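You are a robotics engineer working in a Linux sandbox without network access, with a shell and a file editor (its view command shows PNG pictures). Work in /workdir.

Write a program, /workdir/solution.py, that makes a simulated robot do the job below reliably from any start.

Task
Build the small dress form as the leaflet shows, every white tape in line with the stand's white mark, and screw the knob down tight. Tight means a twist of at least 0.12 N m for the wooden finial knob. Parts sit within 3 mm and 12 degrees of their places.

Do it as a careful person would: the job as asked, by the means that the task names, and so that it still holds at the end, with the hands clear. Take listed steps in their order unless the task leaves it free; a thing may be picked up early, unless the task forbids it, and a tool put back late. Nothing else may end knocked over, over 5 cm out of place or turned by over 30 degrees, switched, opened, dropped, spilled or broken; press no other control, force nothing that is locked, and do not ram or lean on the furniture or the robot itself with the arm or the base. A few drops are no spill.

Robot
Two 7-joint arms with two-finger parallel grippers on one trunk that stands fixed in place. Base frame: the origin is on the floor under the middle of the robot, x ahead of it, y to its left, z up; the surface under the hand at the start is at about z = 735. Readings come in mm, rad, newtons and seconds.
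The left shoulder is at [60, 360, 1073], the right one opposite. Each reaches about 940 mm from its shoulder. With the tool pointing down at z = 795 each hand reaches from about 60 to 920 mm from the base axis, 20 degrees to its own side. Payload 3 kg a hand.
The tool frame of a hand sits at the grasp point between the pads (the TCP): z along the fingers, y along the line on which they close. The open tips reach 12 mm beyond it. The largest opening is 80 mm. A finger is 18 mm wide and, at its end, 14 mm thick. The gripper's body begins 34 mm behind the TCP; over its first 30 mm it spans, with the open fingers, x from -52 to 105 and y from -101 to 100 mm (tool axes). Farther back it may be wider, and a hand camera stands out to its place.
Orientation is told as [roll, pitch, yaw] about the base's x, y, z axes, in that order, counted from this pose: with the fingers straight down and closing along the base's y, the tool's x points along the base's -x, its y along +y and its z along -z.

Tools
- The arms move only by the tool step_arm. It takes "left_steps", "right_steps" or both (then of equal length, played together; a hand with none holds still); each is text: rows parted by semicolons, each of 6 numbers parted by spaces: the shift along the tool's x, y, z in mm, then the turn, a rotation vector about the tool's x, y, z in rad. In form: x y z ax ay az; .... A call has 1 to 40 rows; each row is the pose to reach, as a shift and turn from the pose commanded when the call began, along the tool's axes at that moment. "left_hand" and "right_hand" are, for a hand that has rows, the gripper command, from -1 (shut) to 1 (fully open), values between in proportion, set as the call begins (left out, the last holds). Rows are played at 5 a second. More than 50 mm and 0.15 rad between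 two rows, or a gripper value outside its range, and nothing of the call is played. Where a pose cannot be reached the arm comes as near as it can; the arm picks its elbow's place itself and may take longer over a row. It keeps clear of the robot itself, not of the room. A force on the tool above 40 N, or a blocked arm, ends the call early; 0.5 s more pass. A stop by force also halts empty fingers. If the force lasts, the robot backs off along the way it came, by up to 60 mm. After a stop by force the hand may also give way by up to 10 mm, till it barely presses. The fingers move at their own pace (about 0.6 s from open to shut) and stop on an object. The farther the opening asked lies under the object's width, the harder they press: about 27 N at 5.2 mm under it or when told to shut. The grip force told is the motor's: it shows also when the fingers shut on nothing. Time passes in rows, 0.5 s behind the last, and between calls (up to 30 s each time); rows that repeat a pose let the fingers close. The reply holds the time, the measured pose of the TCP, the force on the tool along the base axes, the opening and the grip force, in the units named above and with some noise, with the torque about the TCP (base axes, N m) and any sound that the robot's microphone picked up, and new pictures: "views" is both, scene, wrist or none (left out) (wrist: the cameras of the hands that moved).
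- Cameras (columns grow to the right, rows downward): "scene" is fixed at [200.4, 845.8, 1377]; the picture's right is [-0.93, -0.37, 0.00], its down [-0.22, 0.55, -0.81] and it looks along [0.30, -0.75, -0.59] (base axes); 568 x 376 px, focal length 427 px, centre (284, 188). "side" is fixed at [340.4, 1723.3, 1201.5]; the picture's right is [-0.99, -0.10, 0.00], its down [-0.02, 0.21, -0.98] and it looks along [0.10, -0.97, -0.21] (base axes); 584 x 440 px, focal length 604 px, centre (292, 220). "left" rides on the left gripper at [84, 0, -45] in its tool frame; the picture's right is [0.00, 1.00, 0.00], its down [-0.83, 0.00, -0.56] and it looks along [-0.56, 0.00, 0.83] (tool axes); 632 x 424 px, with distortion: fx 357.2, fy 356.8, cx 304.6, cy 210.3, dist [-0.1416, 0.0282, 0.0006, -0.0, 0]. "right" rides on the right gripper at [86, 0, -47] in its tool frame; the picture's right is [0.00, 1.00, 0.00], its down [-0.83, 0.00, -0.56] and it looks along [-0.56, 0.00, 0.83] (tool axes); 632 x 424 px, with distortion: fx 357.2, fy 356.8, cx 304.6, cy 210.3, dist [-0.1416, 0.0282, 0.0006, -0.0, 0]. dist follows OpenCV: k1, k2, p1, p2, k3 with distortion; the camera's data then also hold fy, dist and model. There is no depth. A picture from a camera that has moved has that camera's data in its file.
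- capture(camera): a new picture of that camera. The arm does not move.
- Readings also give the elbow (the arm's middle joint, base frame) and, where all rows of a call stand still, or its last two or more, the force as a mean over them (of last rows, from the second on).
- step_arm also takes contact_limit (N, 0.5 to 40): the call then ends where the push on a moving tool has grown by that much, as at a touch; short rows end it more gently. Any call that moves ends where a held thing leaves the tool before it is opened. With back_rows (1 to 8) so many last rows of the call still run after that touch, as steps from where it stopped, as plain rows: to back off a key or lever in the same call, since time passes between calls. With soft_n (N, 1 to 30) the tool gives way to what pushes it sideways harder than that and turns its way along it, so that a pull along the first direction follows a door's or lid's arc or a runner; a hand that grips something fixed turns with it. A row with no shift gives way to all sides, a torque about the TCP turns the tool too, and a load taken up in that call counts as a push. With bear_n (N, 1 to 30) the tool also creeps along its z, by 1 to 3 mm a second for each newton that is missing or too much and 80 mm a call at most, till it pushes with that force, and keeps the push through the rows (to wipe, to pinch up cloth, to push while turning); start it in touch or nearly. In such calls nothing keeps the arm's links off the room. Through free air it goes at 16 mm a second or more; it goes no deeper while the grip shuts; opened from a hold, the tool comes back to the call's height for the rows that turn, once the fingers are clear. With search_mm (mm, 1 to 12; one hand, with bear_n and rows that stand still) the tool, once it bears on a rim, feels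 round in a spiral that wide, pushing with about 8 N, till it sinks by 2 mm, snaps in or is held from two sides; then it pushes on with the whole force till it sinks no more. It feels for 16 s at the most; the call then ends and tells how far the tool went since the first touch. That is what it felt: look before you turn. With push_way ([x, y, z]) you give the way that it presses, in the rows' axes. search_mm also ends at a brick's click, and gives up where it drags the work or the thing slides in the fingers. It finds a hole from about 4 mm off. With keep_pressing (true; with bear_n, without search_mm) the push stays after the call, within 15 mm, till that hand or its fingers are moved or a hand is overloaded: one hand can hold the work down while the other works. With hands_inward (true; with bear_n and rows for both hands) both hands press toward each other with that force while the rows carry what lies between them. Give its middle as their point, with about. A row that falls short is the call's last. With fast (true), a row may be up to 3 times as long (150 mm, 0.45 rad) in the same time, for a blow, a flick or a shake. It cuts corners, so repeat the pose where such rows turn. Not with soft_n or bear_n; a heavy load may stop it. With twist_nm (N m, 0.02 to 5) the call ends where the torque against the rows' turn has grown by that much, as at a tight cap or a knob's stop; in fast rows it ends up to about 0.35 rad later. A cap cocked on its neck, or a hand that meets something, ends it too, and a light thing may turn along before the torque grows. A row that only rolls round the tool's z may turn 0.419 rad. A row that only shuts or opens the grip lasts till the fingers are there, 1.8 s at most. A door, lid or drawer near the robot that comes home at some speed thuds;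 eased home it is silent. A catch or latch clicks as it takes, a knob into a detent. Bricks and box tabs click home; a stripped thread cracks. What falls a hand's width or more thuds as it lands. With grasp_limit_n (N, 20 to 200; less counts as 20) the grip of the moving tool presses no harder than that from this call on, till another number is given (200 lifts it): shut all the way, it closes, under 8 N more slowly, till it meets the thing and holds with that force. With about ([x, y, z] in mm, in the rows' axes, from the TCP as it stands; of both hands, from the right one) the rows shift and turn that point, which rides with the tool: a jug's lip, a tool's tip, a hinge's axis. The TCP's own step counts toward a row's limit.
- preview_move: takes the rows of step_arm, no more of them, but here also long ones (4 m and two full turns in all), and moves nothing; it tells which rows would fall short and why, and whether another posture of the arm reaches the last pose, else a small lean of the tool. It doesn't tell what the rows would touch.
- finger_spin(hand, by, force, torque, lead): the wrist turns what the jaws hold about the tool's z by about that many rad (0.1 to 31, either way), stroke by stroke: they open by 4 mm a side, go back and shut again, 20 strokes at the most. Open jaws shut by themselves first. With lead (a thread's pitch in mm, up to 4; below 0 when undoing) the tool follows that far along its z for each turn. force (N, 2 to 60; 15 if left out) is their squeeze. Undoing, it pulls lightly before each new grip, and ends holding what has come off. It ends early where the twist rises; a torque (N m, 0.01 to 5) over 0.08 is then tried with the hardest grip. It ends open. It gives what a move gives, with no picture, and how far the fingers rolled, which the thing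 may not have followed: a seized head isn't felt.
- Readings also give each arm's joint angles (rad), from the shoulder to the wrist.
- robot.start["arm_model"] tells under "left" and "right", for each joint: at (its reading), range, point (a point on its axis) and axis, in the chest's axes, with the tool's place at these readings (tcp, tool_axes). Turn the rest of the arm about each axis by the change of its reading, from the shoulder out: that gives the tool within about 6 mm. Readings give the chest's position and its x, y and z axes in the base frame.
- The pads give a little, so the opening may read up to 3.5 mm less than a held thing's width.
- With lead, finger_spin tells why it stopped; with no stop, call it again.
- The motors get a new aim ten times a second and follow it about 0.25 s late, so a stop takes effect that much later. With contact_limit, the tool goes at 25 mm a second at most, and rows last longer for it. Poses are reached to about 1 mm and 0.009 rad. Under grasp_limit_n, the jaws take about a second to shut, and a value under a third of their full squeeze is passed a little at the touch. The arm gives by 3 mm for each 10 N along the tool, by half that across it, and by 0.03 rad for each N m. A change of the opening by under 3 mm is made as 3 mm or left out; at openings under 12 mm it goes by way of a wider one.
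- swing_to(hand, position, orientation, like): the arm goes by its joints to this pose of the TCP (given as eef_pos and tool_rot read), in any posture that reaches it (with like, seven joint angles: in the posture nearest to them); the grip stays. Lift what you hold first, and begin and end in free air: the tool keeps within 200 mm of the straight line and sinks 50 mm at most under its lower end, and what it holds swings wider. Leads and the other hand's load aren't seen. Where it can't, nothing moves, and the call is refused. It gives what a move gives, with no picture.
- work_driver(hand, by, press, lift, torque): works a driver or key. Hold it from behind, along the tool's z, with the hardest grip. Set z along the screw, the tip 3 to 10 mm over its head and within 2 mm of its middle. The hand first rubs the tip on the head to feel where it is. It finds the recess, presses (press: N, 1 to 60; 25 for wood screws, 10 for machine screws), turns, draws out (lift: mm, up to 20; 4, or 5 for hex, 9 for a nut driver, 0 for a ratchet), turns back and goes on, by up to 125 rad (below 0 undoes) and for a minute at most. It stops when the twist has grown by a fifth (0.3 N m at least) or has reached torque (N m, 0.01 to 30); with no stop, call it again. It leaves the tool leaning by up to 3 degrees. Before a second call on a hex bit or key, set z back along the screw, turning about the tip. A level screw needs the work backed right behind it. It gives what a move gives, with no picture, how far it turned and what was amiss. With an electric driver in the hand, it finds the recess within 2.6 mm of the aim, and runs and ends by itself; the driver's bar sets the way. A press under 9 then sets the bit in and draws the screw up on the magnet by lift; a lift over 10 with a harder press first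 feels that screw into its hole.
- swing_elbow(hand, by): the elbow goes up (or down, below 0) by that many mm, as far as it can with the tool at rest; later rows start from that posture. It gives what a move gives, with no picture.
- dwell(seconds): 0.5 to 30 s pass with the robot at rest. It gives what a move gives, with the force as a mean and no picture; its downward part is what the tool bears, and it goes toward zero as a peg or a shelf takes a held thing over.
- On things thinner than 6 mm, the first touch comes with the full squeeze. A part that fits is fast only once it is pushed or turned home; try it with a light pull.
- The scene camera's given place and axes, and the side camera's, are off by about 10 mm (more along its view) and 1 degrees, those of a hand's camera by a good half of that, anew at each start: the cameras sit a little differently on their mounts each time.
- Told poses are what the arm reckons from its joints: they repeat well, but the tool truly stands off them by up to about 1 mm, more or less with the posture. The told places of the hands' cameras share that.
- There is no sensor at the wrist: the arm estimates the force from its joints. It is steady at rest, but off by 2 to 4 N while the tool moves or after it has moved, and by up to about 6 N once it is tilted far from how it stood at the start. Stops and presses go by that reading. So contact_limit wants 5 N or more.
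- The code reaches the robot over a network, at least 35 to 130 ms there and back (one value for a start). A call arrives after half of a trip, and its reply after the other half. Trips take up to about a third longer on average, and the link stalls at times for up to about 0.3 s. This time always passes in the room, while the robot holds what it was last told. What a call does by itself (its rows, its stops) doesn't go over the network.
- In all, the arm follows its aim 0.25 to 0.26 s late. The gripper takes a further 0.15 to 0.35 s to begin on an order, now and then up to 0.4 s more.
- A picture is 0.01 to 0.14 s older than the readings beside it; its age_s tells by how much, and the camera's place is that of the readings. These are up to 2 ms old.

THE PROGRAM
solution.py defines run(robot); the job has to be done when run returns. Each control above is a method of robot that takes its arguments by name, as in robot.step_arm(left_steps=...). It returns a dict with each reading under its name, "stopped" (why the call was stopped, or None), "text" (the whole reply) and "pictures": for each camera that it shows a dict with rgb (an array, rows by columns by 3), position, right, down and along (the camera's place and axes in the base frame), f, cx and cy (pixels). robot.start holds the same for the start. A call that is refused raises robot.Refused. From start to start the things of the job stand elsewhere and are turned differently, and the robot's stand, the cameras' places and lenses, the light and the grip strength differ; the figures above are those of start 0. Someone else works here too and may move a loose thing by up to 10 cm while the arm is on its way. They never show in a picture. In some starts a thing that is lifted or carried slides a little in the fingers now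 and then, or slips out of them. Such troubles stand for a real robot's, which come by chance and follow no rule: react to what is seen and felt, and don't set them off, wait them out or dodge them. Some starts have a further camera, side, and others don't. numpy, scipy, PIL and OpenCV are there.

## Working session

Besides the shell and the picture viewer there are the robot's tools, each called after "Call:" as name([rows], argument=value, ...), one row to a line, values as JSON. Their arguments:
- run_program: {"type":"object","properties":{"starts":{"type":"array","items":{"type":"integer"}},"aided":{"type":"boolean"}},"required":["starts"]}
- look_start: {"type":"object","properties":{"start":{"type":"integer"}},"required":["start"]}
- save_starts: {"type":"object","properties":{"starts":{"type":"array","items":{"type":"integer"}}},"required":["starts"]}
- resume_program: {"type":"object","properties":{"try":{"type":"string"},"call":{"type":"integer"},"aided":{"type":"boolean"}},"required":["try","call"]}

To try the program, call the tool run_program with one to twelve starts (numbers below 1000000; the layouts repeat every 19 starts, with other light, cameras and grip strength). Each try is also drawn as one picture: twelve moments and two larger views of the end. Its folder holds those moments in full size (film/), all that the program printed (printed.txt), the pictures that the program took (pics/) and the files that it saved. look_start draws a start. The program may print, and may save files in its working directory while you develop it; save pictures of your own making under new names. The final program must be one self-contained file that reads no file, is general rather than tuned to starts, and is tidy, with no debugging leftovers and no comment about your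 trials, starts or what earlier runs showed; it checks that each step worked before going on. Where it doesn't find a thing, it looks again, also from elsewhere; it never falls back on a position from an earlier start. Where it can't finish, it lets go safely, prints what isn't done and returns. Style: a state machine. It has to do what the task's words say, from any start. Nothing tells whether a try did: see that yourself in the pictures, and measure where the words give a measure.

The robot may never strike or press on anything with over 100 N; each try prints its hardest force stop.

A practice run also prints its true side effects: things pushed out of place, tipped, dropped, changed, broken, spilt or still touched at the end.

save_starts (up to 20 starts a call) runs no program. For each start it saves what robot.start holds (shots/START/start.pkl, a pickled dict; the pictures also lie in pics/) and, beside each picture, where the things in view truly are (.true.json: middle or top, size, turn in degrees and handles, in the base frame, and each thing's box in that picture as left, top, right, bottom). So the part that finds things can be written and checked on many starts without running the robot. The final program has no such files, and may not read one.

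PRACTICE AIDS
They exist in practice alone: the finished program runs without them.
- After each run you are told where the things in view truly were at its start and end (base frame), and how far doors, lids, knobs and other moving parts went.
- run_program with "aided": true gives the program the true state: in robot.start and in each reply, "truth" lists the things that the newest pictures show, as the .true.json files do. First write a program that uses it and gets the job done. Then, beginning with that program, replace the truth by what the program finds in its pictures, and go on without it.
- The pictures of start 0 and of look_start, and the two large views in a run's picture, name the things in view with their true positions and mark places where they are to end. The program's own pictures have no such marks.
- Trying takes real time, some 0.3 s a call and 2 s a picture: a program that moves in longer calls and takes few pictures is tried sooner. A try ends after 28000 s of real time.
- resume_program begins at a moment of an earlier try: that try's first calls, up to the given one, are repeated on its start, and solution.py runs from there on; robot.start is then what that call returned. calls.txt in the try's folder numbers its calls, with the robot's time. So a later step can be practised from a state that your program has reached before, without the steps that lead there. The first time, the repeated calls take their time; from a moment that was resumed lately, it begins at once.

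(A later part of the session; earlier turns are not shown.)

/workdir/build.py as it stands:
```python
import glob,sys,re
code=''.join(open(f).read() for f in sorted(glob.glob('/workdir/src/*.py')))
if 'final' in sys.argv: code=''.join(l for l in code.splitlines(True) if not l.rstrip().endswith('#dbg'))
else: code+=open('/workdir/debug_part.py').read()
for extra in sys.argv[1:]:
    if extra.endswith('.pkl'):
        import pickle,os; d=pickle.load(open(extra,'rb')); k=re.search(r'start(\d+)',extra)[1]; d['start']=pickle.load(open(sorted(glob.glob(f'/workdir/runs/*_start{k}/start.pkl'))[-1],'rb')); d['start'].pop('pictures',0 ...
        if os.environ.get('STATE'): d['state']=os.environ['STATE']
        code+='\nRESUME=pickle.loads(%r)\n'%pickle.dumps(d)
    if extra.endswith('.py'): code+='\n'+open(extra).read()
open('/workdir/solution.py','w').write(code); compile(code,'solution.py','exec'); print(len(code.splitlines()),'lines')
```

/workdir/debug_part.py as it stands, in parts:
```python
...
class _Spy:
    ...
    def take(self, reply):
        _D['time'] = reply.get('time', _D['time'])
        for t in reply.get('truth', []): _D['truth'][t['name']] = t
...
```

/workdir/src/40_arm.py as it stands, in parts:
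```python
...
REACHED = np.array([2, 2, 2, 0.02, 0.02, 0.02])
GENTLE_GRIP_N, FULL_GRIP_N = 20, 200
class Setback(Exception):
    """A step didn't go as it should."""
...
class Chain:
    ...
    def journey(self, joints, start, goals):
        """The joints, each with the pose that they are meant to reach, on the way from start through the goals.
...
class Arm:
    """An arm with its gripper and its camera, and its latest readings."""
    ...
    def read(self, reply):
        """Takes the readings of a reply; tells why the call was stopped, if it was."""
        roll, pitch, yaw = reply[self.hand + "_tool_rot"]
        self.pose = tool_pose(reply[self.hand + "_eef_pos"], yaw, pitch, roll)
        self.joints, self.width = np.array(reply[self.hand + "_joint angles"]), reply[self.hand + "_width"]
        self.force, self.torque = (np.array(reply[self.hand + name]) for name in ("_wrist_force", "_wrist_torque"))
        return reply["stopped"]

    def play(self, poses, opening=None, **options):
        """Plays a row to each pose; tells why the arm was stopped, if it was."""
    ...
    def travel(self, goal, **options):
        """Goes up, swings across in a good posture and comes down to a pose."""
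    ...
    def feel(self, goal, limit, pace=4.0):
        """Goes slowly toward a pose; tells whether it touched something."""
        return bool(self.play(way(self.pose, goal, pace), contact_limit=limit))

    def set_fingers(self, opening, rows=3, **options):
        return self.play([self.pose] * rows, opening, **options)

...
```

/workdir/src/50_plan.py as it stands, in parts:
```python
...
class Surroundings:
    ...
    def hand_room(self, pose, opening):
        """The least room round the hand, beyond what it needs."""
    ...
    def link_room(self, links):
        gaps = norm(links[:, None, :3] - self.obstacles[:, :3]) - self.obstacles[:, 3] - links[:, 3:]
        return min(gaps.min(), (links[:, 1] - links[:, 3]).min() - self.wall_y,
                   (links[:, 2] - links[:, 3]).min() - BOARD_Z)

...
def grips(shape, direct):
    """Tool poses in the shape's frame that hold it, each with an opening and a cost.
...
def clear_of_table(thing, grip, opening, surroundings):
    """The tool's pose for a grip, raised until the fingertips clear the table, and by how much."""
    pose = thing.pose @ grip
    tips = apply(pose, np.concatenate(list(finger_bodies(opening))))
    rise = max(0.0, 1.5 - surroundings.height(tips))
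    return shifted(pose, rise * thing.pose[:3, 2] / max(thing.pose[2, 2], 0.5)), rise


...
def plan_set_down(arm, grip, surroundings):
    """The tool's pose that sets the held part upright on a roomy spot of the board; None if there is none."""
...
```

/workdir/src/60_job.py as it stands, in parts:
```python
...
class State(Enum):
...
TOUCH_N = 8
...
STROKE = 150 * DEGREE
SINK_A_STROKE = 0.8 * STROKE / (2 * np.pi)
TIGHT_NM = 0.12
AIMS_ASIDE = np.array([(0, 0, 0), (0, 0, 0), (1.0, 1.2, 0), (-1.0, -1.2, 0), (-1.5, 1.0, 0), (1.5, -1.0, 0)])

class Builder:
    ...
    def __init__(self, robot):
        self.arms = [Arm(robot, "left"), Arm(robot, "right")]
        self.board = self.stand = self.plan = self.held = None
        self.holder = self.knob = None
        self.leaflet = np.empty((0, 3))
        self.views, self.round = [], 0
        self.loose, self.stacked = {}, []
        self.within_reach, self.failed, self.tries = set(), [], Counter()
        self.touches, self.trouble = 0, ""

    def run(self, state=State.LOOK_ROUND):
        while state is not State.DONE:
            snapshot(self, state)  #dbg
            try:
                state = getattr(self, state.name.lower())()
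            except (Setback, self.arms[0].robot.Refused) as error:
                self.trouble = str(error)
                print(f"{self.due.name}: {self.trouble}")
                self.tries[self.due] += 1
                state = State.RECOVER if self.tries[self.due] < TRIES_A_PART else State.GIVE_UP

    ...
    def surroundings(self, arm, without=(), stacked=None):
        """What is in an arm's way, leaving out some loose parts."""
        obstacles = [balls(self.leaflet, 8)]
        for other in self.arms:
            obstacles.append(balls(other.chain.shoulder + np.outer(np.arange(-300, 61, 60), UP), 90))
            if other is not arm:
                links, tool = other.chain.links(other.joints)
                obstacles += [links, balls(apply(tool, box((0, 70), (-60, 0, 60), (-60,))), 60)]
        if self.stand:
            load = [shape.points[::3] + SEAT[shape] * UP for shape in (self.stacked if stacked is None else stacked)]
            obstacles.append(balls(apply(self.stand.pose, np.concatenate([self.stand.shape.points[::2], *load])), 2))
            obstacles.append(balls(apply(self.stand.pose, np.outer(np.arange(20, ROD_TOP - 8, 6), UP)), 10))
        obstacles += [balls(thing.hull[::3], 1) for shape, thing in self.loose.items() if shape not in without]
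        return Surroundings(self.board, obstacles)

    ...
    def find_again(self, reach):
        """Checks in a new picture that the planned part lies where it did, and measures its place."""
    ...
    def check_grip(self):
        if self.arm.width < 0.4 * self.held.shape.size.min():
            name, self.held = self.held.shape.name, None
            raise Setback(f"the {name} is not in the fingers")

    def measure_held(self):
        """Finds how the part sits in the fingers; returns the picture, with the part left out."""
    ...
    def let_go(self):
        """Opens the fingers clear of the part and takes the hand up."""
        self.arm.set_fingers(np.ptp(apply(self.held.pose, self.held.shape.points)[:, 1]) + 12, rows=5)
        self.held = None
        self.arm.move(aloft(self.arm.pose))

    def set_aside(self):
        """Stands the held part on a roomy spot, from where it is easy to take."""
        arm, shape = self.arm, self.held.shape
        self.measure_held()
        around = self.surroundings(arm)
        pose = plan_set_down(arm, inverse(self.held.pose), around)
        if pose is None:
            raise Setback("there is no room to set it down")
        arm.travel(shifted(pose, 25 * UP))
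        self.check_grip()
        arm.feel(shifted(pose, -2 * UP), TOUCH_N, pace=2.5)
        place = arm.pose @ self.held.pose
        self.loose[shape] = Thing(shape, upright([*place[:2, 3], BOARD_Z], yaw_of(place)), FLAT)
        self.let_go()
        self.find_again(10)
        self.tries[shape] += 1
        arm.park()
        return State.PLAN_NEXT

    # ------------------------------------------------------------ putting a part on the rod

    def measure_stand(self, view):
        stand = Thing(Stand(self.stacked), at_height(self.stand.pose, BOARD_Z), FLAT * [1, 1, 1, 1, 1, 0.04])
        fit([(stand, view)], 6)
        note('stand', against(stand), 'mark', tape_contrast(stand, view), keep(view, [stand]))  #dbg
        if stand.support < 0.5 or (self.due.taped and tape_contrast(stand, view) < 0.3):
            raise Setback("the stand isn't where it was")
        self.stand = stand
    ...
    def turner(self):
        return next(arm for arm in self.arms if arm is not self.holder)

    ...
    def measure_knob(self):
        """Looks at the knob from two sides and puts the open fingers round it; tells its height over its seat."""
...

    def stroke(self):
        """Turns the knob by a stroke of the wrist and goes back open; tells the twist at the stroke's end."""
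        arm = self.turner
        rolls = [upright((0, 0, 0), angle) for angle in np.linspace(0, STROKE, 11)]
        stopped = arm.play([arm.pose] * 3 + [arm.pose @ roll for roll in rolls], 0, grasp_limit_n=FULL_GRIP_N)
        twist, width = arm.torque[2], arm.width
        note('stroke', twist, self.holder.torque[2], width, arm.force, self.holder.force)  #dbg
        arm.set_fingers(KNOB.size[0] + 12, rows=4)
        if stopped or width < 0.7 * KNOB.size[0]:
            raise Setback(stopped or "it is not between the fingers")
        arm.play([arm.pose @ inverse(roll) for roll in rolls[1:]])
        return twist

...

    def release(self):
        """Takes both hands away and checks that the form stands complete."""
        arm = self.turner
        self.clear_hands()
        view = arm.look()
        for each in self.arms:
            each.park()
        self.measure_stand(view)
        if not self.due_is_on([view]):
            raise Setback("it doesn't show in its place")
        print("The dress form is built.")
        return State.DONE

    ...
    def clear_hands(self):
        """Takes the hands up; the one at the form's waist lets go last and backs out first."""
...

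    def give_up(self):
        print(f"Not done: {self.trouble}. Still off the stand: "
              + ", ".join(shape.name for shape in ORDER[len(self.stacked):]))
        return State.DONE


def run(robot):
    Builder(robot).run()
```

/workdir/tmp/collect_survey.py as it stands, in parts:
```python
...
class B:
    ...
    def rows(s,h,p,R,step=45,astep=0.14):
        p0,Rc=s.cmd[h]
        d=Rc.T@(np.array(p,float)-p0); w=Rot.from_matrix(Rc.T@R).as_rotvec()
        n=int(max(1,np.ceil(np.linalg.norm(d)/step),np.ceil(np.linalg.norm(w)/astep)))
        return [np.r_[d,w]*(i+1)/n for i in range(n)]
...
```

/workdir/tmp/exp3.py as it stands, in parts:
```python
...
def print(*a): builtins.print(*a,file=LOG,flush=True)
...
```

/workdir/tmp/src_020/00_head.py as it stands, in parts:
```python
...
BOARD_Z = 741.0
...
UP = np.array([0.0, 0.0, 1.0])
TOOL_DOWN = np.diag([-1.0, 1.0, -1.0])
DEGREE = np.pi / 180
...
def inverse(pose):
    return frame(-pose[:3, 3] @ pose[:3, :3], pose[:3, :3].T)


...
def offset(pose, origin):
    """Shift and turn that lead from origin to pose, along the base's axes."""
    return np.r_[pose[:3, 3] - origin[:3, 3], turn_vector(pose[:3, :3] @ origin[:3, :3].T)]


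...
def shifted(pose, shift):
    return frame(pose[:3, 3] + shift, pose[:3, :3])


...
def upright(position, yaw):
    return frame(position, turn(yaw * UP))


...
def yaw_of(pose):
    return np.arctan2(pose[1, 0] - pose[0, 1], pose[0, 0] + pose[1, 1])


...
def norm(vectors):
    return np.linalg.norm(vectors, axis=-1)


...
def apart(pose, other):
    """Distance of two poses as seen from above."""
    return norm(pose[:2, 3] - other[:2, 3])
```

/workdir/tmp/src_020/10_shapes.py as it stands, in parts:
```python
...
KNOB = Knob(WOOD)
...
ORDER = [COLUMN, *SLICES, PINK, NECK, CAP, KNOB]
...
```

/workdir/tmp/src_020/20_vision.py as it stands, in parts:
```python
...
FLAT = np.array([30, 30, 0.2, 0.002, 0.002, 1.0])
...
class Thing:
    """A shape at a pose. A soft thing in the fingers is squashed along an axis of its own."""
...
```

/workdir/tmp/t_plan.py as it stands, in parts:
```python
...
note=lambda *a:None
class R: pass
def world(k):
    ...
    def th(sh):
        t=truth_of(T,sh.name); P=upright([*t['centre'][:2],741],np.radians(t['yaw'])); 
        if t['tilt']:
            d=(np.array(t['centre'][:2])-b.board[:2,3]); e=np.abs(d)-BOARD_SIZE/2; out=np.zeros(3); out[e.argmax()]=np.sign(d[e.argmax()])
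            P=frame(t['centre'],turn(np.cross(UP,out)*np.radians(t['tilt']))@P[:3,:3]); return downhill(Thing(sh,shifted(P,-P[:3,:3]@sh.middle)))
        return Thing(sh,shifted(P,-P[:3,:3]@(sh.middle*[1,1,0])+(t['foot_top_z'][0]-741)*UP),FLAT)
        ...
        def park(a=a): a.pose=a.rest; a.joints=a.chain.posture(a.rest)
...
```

Call:
resume_program(try="021_start0", call=379, aided=true)

```text
start 0: the program ran to its end; ended at 866 s after 77 calls; force stops 0; side effects: df green is still touched; df yellow is still touched; picture: runs/022_start0/film.png
truly, at the start (base frame, mm): iron dress form stand middle [506.0, 8.0, 869.0], turned 112.0 degrees; turned column middle [304.0, 66.0, 761.0], turned 7.0 degrees; purple felt slice middle [539.0, -356.0, 751.0], turned 49.0 degrees; blue felt slice middle [514.0, 455.0, 751.0], turned 132.0 degrees; teal felt slice middle [352.0, -81.0, 751.0], turned -143.0 degrees; green felt slice middle [566.0, 321.0, 751.0], turned 99.0 degrees; yellow felt slice middle [349.0, -325.0, 751.0], turned 66.0 degrees; orange felt slice middle [487.0, 231.0, 751.0], turned 9.0 degrees; red felt slice middle [361.0, 323.0, 751.0], turned -137.0 degrees; pink felt slice middle [626.0, -179.0, 752.0], turned -137.0 degrees; cream felt neck middle [504.0, 118.0, 749.0], turned -4.0 degrees; brass neck cap middle [487.0, 162.0, 746.0], turned -101.0 degrees; wooden finial knob middle [449.0, -110.0, 756.0], turned -5.0 degrees; dress form project board middle [482.0, 45.0, 738.0], turned -89.0 degrees; dress form leaflet middle [870.0, 186.0, 868.0], turned -105.0 degrees
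truly, at the end (base frame, mm): iron dress form stand middle [504.0, 7.0, 869.0], turned 111.0 degrees; turned column middle [504.0, 7.0, 779.0], turned 167.0 degrees; purple felt slice middle [503.0, 7.0, 809.0], turned 108.0 degrees; blue felt slice middle [503.0, 6.0, 829.0], turned 110.0 degrees; teal felt slice middle [504.0, 6.0, 849.0], turned 111.0 degrees; green felt slice middle [503.0, 7.0, 869.0], turned 111.0 degrees; yellow felt slice middle [508.0, 8.0, 888.0], turned 108.0 degrees; orange felt slice middle [509.0, 8.0, 908.0], turned 109.0 degrees; red felt slice middle [509.0, 8.0, 928.0], turned 109.0 degrees; pink felt slice middle [506.0, 7.0, 949.0], turned 109.0 degrees; cream felt neck middle [504.0, 7.0, 967.0], turned 28.0 degrees; brass neck cap middle [504.0, 7.0, 981.0], turned -89.0 degrees; wooden finial knob middle [504.0, 7.0, 1002.0], turned 149.0 degrees; dress form project board middle [482.0, 45.0, 738.0], turned -89.0 degrees; dress form leaflet middle [870.0, 186.0, 868.0], turned -105.0 degrees
```

```bash
cd /workdir; cat runs/022_start0/log.txt | cut -c1-260
```

```text
380  750  800 rel 38 stand [504.0, 7.0, 869.0] 110.0 tilt 0 knob [504.0, 7.0, 1002.0] [(869.0, 111.0), (949.0, 109.0), (967.0, 27.0), (981.0, -95.0)]
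385  757  830 fast grip 26.90 rolled 90.07 T 0.09 0.28 0.15 False rel 37 stand [504.0, 7.0, 869.0] 111.0 tilt 0 knob [504.0, 7.0, 1002.0] [(869.0, 111.0), (949.0, 109.0), (967.0, 27.0), (981.0, -95.0)]
390  766  866 fast grip 27.50 rolled 89.90 T 0.09 0.01 -0.02 False rel 38 stand [504.0, 7.0, 869.0] 111.0 tilt 0 knob [504.0, 7.0, 1002.0] [(869.0, 111.0), (949.0, 109.0), (968.0, 28.0), (981.0, -95.0)]
395  775  905 slow grip 27.20 rolled 29.68 T 0.13 0.26 0.11 False rel 38 stand [504.0, 7.0, 869.0] 110.0 tilt 0 knob [504.0, 7.0, 1002.0] [(869.0, 111.0), (949.0, 109.0), (967.0, 27.0), (981.0, -95.0)]
400  783  936 slow grip 27.10 rolled 29.79 T 0.13 0.23 -0.07 False rel 37 stand [504.0, 7.0, 869.0] 111.0 tilt 0 knob [504.0, 7.0, 1002.0] [(869.0, 111.0), (948.0, 109.0), (967.0, 27.0), (981.0, -95.0)]
403  788  956    ! step_arm stopped in row 3 (left hand): the torque grew by the amount asked; the commanded pose is now the measured one []
405  790  964 twist0.12 grip 27.00 rolled 3.61 T 0.09 0.10 0.07 True rel 39 stand [504.0, 7.0, 869.0] 111.0 tilt 0 knob [504.0, 7.0, 1002.0] [(869.0, 111.0), (949.0, 109.0), (967.0, 28.0), (981.0, -94.0)]
408  794  979    ! step_arm stopped in row 3 (left hand): the torque grew by the amount asked; the commanded pose is now the measured one []
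410  795  986 twist0.20 grip 27.00 rolled 2.75 T 0.02 0.06 0.03 True rel 40 stand [504.0, 7.0, 869.0] 111.0 tilt 0 knob [504.0, 7.0, 1002.0] [(869.0, 111.0), (949.0, 109.0), (967.0, 28.0), (981.0, -94.0)]
413  800 1003    ! step_arm stopped in row 3 (left hand): the torque grew by the amount asked; the commanded pose is now the measured one []
415  801 1011 twist0.30 grip 27.70 rolled 4.81 T 0.04 0.10 0.14 True rel 40 stand [504.0, 7.0, 869.0] 111.0 tilt 0 knob [504.0, 7.0, 1002.0] [(869.0, 111.0), (949.0, 109.0), (967.0, 28.0), (981.0, -94.0)]
420  808 1043 back grip 1.60 rolled -30.07 T 0.16 0.02 0.06 False rel 40 stand [504.0, 7.0, 869.0] 111.0 tilt 0 knob [504.0, 7.0, 1002.0] [(869.0, 111.0), (949.0, 109.0), (967.0, 28.0), (981.0, -94.0)]
425  816 1073 back grip 6.80 rolled -29.84 T 0.04 0.06 0.11 False rel 43 stand [504.0, 7.0, 869.0] 111.0 tilt 0 knob [504.0, 7.0, 1002.0] [(869.0, 111.0), (948.0, 110.0), (967.0, 28.0), (981.0, -91.0)]
430  824 1105 back grip 10.00 rolled -29.90 T 0.18 -0.01 0.05 False rel 67 stand [504.0, 7.0, 869.0] 111.0 tilt 0 knob [504.0, 7.0, 1002.0] [(869.0, 111.0), (949.0, 110.0), (968.0, 28.0), (981.0, -86.0)]
435  832 1146 back grip 17.90 rolled -29.61 T 0.04 0.11 0.00 False rel 90 stand [504.0, 7.0, 869.0] 111.0 tilt 0 knob [504.0, 7.0, 1002.0] [(869.0, 111.0), (949.0, 110.0), (968.0, 29.0), (981.0, -84.0)]
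440  840 1187 back grip 27.10 rolled -29.90 T 0.06 -0.15 0.14 False rel 119 stand [504.0, 7.0, 869.0] 111.0 tilt 0 knob [504.0, 7.0, 1002.0] [(869.0, 111.0), (949.0, 110.0), (968.0, 29.0), (981.0, -81.0)]
445  848 1220 slow grip 27.00 rolled 29.89 T 0.13 0.21 0.12 False rel 90 stand [504.0, 7.0, 869.0] 111.0 tilt 0 knob [504.0, 7.0, 1002.0] [(869.0, 111.0), (949.0, 109.0), (968.0, 28.0), (981.0, -85.0)]
450  856 1250 slow grip 27.00 rolled 30.01 T 0.08 0.10 0.05 False rel 60 stand [504.0, 7.0, 869.0] 111.0 tilt 0 knob [504.0, 7.0, 1002.0] [(869.0, 111.0), (949.0, 109.0), (967.0, 28.0), (981.0, -89.0)]
455  864 1287 slow grip 27.30 rolled 29.38 T 0.10 0.21 0.00 False rel 37 stand [504.0, 7.0, 869.0] 111.0 tilt 0 knob [504.0, 7.0, 1002.0] [(869.0, 111.0), (949.0, 109.0), (967.0, 28.0), (981.0, -90.0)]
456  866 1294 end
```

```bash
cd /workdir; python - <<'E'
p='src/60_job.py'; s=open(p).read()
a=s.index('    def stroke(self):'); b=s.index('    def release(self):')
s=s[:a]+'''    def stroke(self, angle=STROKE, **options):
        """Turns the knob by a stroke of the wrist and goes back open; tells whether the stroke was cut short."""
        arm, start = self.turner, self.turner.pose
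        arm.set_fingers(0, rows=4, grasp_limit_n=FULL_GRIP_N)
        if arm.width < 0.7 * KNOB.size[0]:
            raise Setback("it is not between the fingers")
        stopped = arm.roll(angle, **options)
        note('stroke', bool(stopped), arm.torque[2], arm.width, arm.force)  #dbg
        arm.set_fingers(KNOB.size[0] + 12, rows=4)
        arm.roll(offset(inverse(arm.pose) @ start, np.eye(4))[5])
        if stopped and "torque" not in stopped:
            raise Setback(stopped)
        return bool(stopped)

    def screw(self):
        """Runs the knob down until it is near the cap."""
        for _ in range(int((self.measure_knob() - 1.5) / SINK_A_STROKE)):
            self.stroke()
        return State.TIGHTEN

    def tighten(self):
        """Turns on till the felt is squeezed and the fingers slip; then two slow turns must meet a hard twist."""
        gap = self.measure_knob()
        if gap > 3.5:
            raise Setback("it doesn't go down")
        for strokes in (int((gap + FELT_GIVE) / SINK_A_STROKE), 2, 2, 2):
            for _ in range(strokes):
                self.stroke()
            if all(self.stroke(30 * DEGREE, twist_nm=1.7 * TIGHT_NM) for _ in range(2)):
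                print("knob: tight")
                return State.RELEASE
        raise Setback("it doesn't get tight")

'''+s[b:]
s=s.replace("TIGHT_NM = 0.12\n","FELT_GIVE, TIGHT_NM = 1.6, 0.12\n")
open(p,'w').write(s)
p='src/40_arm.py'; s=open(p).read()
s=s.replace('''    def set_fingers(self, opening''','''    def roll(self, angle, **options):
        """Turns the tool about its own z in ten rows."""
        return self.play([self.pose @ upright((0, 0, 0), step) for step in np.arange(1, 11) / 10 * angle], **options)

    def set_fingers(self, opening''')
open(p,'w').write(s)
E
cat > tmp/t_why.py <<'E'
import sys; sys.path.insert(0,'.'); sys.path.insert(0,'tmp')
from t_plan import *
k=int(sys.argv[1]); sh=[s for s in ORDER if s.name.startswith(sys.argv[2])][0]
b=world(k); th=b.loose[sh]; print(th.pose.round(2)); print([(s.name,t.pose[:2,3].round()) for s,t in b.loose.items() if apart(t.pose,th.pose)<200], b.board[:2,3])
for arm in b.arms:
    around=b.surroundings(arm,[sh])
    for grip,op,cost in grips(sh,False):
        pose,rise=clear_of_table(th,grip,op,around); room=around.hand_room(pose,op)
        if room>0 and rise<7 and op>35:
            why='ok'; chain=arm.chain
            for joints,p in chain.journey(arm.joints,arm.pose,[pose]):
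                links,tool=chain.links(joints); h=around.hand_room(tool,op); l=around.link_room(links); sl=np.abs(joints[:,None]-chain.limits).min(1)
                if h<0 or l<0 or sl.min()<.06 or joints[3]<.51 or (p is not None and norm(offset(tool,p)/REACHED)>1):
                    why='hand %.0f link %.0f slack j%d %.2f miss %s at %s'%(h,l,sl.argmin()+1,sl.min(),p is not None and norm(offset(tool,p)/REACHED).round(1),tool[:3,3].round()); break
            print(arm.hand,Rotation.from_matrix(pose[:3,:3]@TOOL_DOWN).as_euler('xyz',True).round(),'rise %.1f'%rise,why)
E
python tmp/t_why.py 2 neck | cut -c1-200 | head -70
```

```text
[[-8.8000e-01  0.0000e+00 -4.7000e-01  2.9476e+02]
 [-0.0000e+00 -1.0000e+00  0.0000e+00 -3.6900e+02]
 [-4.7000e-01  0.0000e+00  8.8000e-01  7.4094e+02]
 [ 0.0000e+00  0.0000e+00  0.0000e+00  1.0000e+00]]
[('teal slice', array([ 383., -230.])), ('yellow slice', array([ 373., -446.])), ('neck', array([ 295., -369.]))] [475. -60.]
left [  0.  28. 180.] rise 4.5 hand -11 link -51 slack j4 1.01 miss 0.0 at [ 286. -369. 1090.]
left [  0.  12. 180.] rise 3.3 hand -11 link -71 slack j4 0.85 miss 0.0 at [ 287. -369. 1090.]
left [ 0.  0. -0.] rise 1.6 hand -14 link -64 slack j4 0.65 miss 0.0 at [ 288. -369. 1090.]
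left [ 0. 12. -0.] rise 3.3 hand -36 link -65 slack j4 0.44 miss 3.3 at [ 285. -363. 1088.]
right [  0.  28. 180.] rise 4.5 hand 50 link -32 slack j2 0.00 miss 40.1 at [ 277. -368. 1168.]
right [  0.  12. 180.] rise 3.3 hand 50 link -32 slack j4 0.03 miss 0.0 at [ 287. -369. 1090.]
right [ 0.  0. -0.] rise 1.6 hand 28 link -27 slack j4 0.05 miss 0.0 at [ 288. -369. 1048.]
right [ 0. 12. -0.] rise 3.3 hand 24 link -15 slack j4 0.08 miss 0.0 at [ 287. -369. 1007.]
```

```bash
cd /workdir; python - <<'E'
p='src/60_job.py'; s=open(p).read()
s=s.replace("np.outer(np.arange(-300, 61, 60), UP), 90))","np.outer(np.arange(-300, 61, 60), UP),\n                                   65 if other is arm else 90))")
old=s[s.index('    def set_aside(self):'):s.index('    # ------------------------------------------------------------ putting a part on the rod')]
new='''    def put_down(self):
        """Stands the held part on a roomy spot of the board."""
        arm, shape = self.arm, self.held.shape
        pose = plan_set_down(arm, inverse(self.held.pose), self.surroundings(arm))
        if pose is None:
            raise Setback("there is no room to set it down")
        arm.travel(shifted(pose, 25 * UP))
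        self.check_grip()
        arm.feel(shifted(pose, -2 * UP), TOUCH_N, pace=2.5)
        place = arm.pose @ self.held.pose
        self.loose[shape] = Thing(shape, upright([*place[:2, 3], BOARD_Z], yaw_of(place)), FLAT)
        self.let_go()

    def set_aside(self):
        """Moves the held part to where it is easy to take."""
        self.measure_held()
        self.put_down()
        self.find_again(10)
        self.tries[self.plan.shape] += 1
        self.arm.park()
        return State.PLAN_NEXT

'''
s=s.replace(old,new)
old=s[s.index('    def give_up(self):'):s.index('def run(robot):')]
new='''    def give_up(self):
        """Sets down what is held, takes the hands away and tells what isn't done."""
        try:
            self.clear_hands()
            if self.held:
                self.put_down()
            for arm in self.arms:
                arm.park()
        except (Setback, self.refused) as error:
            print(f"Couldn't take the hands away: {error}.")
        print(f"Not done, as {self.trouble}. Not in place: "
              + ", ".join(shape.name for shape in ORDER[len(self.stacked):]))
        return State.DONE


'''
s=s.replace(old,new)
s=s.replace("except (Setback, self.arms[0].robot.Refused) as error:","except (Setback, self.refused) as error:")
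s=s.replace('''        self.arms = [Arm(robot, "left"), Arm(robot, "right")]
''','''        self.arms, self.refused = [Arm(robot, "left"), Arm(robot, "right")], robot.Refused
''')
open(p,'w').write(s)
E
python tmp/t_plan.py 0 1 2 3 4 5 6 7 8 9 > tmp/o1 & python tmp/t_plan.py 10 11 12 13 14 15 16 17 18 > tmp/o2; wait; cat tmp/o1 tmp/o2; python build.py
```

```text
1710 linesTraceback (most recent call last):
  File "/workdir/tmp/t_plan.py", line 25, in <module>
    b=world(k); t0=time.time(); out=[]
  File "/workdir/tmp/t_plan.py", line 7, in world
    r=R(); r.start=pickle.load(open(f'shots/{k}/start.pkl','rb')); b=Builder(r); T=all_truth(k)
                                                                     ~~~~~~~^^^
  File "src", line 1173, in __init__
AttributeError: 'R' object has no attribute 'Refused'
Traceback (most recent call last):
  File "/workdir/tmp/t_plan.py", line 25, in <module>
    b=world(k); t0=time.time(); out=[]
  File "/workdir/tmp/t_plan.py", line 7, in world
    r=R(); r.start=pickle.load(open(f'shots/{k}/start.pkl','rb')); b=Builder(r); T=all_truth(k)
                                                                     ~~~~~~~^^^
  File "src", line 1173, in __init__
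AttributeError: 'R' object has no attribute 'Refused'
```

```bash
cd /workdir; sed -i 's/^class R: pass/class R: Refused=KeyError/' tmp/t_plan.py
python tmp/t_plan.py 0 1 2 3 4 5 6 7 8 9 > tmp/o1 & python tmp/t_plan.py 10 11 12 13 14 15 16 17 18 > tmp/o2; wait; cat tmp/o1 tmp/o2
```

```text
0 3 s col:r7 pur:r49 blu:l-48 tea:r-143 gre:l-81 yel:r66p14 ora:l-171 red:l43p14 pin:r43 nec:l-94 nec:l-101 kno:r55
1 12 s col:r77 pur:l-75p28 ASIDE blu:l-7 tea:r-24 gre:l-6 ASIDE yel:r142p-7 ora:l-102 red:l44p14 pin:r40 nec:r-7p14 nec:l-42p28 ASIDE kno:l120p28 ASIDE
2 3 s col:r44 pur:r36p14 blu:l-125 tea:r56p14 gre:l40 yel:r-109 ora:l124 red:l9 pin:r-19p14 neck NONE nec:l-58 kno:r89 ASIDE
3 7 s col:l6p14 pur:r6p28 ASIDE blu:l57 tea:l-176p14 gre:l-153p14 yel:r2 ora:r123 red:l7p28 ASIDE pin:r22 nec:r-68 nec:r-155 kno:l7
4 3 s col:r138 pur:r-65 ASIDE blu:l-105 tea:l174 gre:l-84 yel:r-60p7 ora:l165 red:l-75p14 pin:r23 nec:l-180p25 nec:l-73 kno:r46
5 9 s col:r75 pur:l-66 blu:l-38 tea:l-112p-16 ASIDE gre:l3 ASIDE yel:r67 ora:l6 red:r-105p14 ASIDE pin:r110 nec:r173 nec:l44p40 ASIDE kno:l-70
6 6 s col:r66 pur:r-9 blu:l15 tea:r-8 gre:l137 yel:r49p-7 ora:l36 red:l-39 pin:r122 nec:l-54 nec:r115p-16 ASIDE kno:r-22p14 ASIDE
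7 2 s col:r26 pur:r-79 blu:l-43 tea:r60 gre:l-104 yel:r12 ora:l46 red:l46 pin:r16 nec:r-9 nec:l-44 kno:r39
8 4 s col:l-168 pur:r28p14 blu:l15 tea:l-84 gre:l156 ASIDE yel:r-3 ora:r134 red:r-33 pin:r72 nec:r-92 nec:r-63 kno:r62
9 11 s col:l-128 pur:l64p14 blu:l-74 tea:r147p-16 ASIDE gre:l-5 ASIDE yel:l-134p-16 ASIDE ora:r-96 red:l9p28 ASIDE pin:r177p40 ASIDE nec:r106 nec:l-163 kno:r127
10 5 s col:l-99 pur:r-5 blu:r104 tea:r-9 gre:r-83p28 ASIDE yel:r-23 ora:l171 red:l-61 pin:r32 nec:r-36 nec:r101 kno:l-78
11 4 s col:r-1 pur:r-88 blu:l-175 tea:r110 gre:l-60 yel:r5p14 ora:l14 red:l-8 pin:r-33p14 nec:l-149p13 nec:l-90 kno:r-52
12 3 s col:r102 pur:r-65 blu:l93 tea:l-123 gre:r-49 yel:r33p14 ora:l-11 red:r-9 pin:r97 nec:r-14 nec:r137 kno:l-84
13 7 s col:r77 pur:r-54p28 ASIDE blu:l32 tea:r7 gre:l-5 ASIDE yel:r-42 ora:l28p14 ASIDE red:l5 pin:r65 nec:r-45 nec:l0 kno:r-128
14 4 s col:l-106 pur:r170 blu:l-147 tea:l-21 gre:l14 ASIDE yel:r127 ora:r64p14 red:l-50 pin:r-88p29 ASIDE nec:l167 nec:l6 kno:r140
15 4 s col:l-151 pur:r66 blu:l-93 tea:r96 gre:r-3p14 yel:r158 ora:r-177 red:l2p14 pin:r-71 nec:r33 nec:l-127 kno:l-1
16 5 s col:l156 pur:r61 blu:l-35 tea:l-56 gre:l-100 ASIDE yel:r45p6 ora:l21 red:l36 pin:r152 nec:r138 nec:l-166 kno:r55p28 ASIDE
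17 3 s col:l20p14 pur:r39 blu:l-12 tea:r57 gre:l72 yel:r13 ora:r14 red:l-25 pin:r18 nec:l-121 nec:r180p22 kno:r62
18 3 s col:l171 pur:r7 blu:l-79 tea:l146 gre:l-10 yel:r-61p6 ora:l-59 red:r-129 pin:r23 nec:r90p-8 nec:l-46 ASIDE kno:r-49
```

```bash
cd /workdir; python tmp/t_why.py 2 neck | cut -c1-200 | tail -5
```

```text
right [  0.  42. 180.] rise 4.6 hand 50 link -7 slack j2 0.00 miss 53.1 at [ 291. -369. 1196.]
right [  0.  12. 180.] rise 3.3 hand 50 link -7 slack j4 0.03 miss 0.0 at [ 287. -369. 1090.]
right [  0. -14.  -0.] rise 3.5 hand 35 link -12 slack j4 0.01 miss 0.0 at [ 287. -369. 1090.]
right [ 0.  0. -0.] rise 1.6 hand 50 link -2 slack j4 0.05 miss 0.0 at [ 288. -369. 1048.]
right [ 0. 12. -0.] rise 3.3 hand 45 link -6 slack j4 0.01 miss 0.0 at [ 287. -369.  965.]
```

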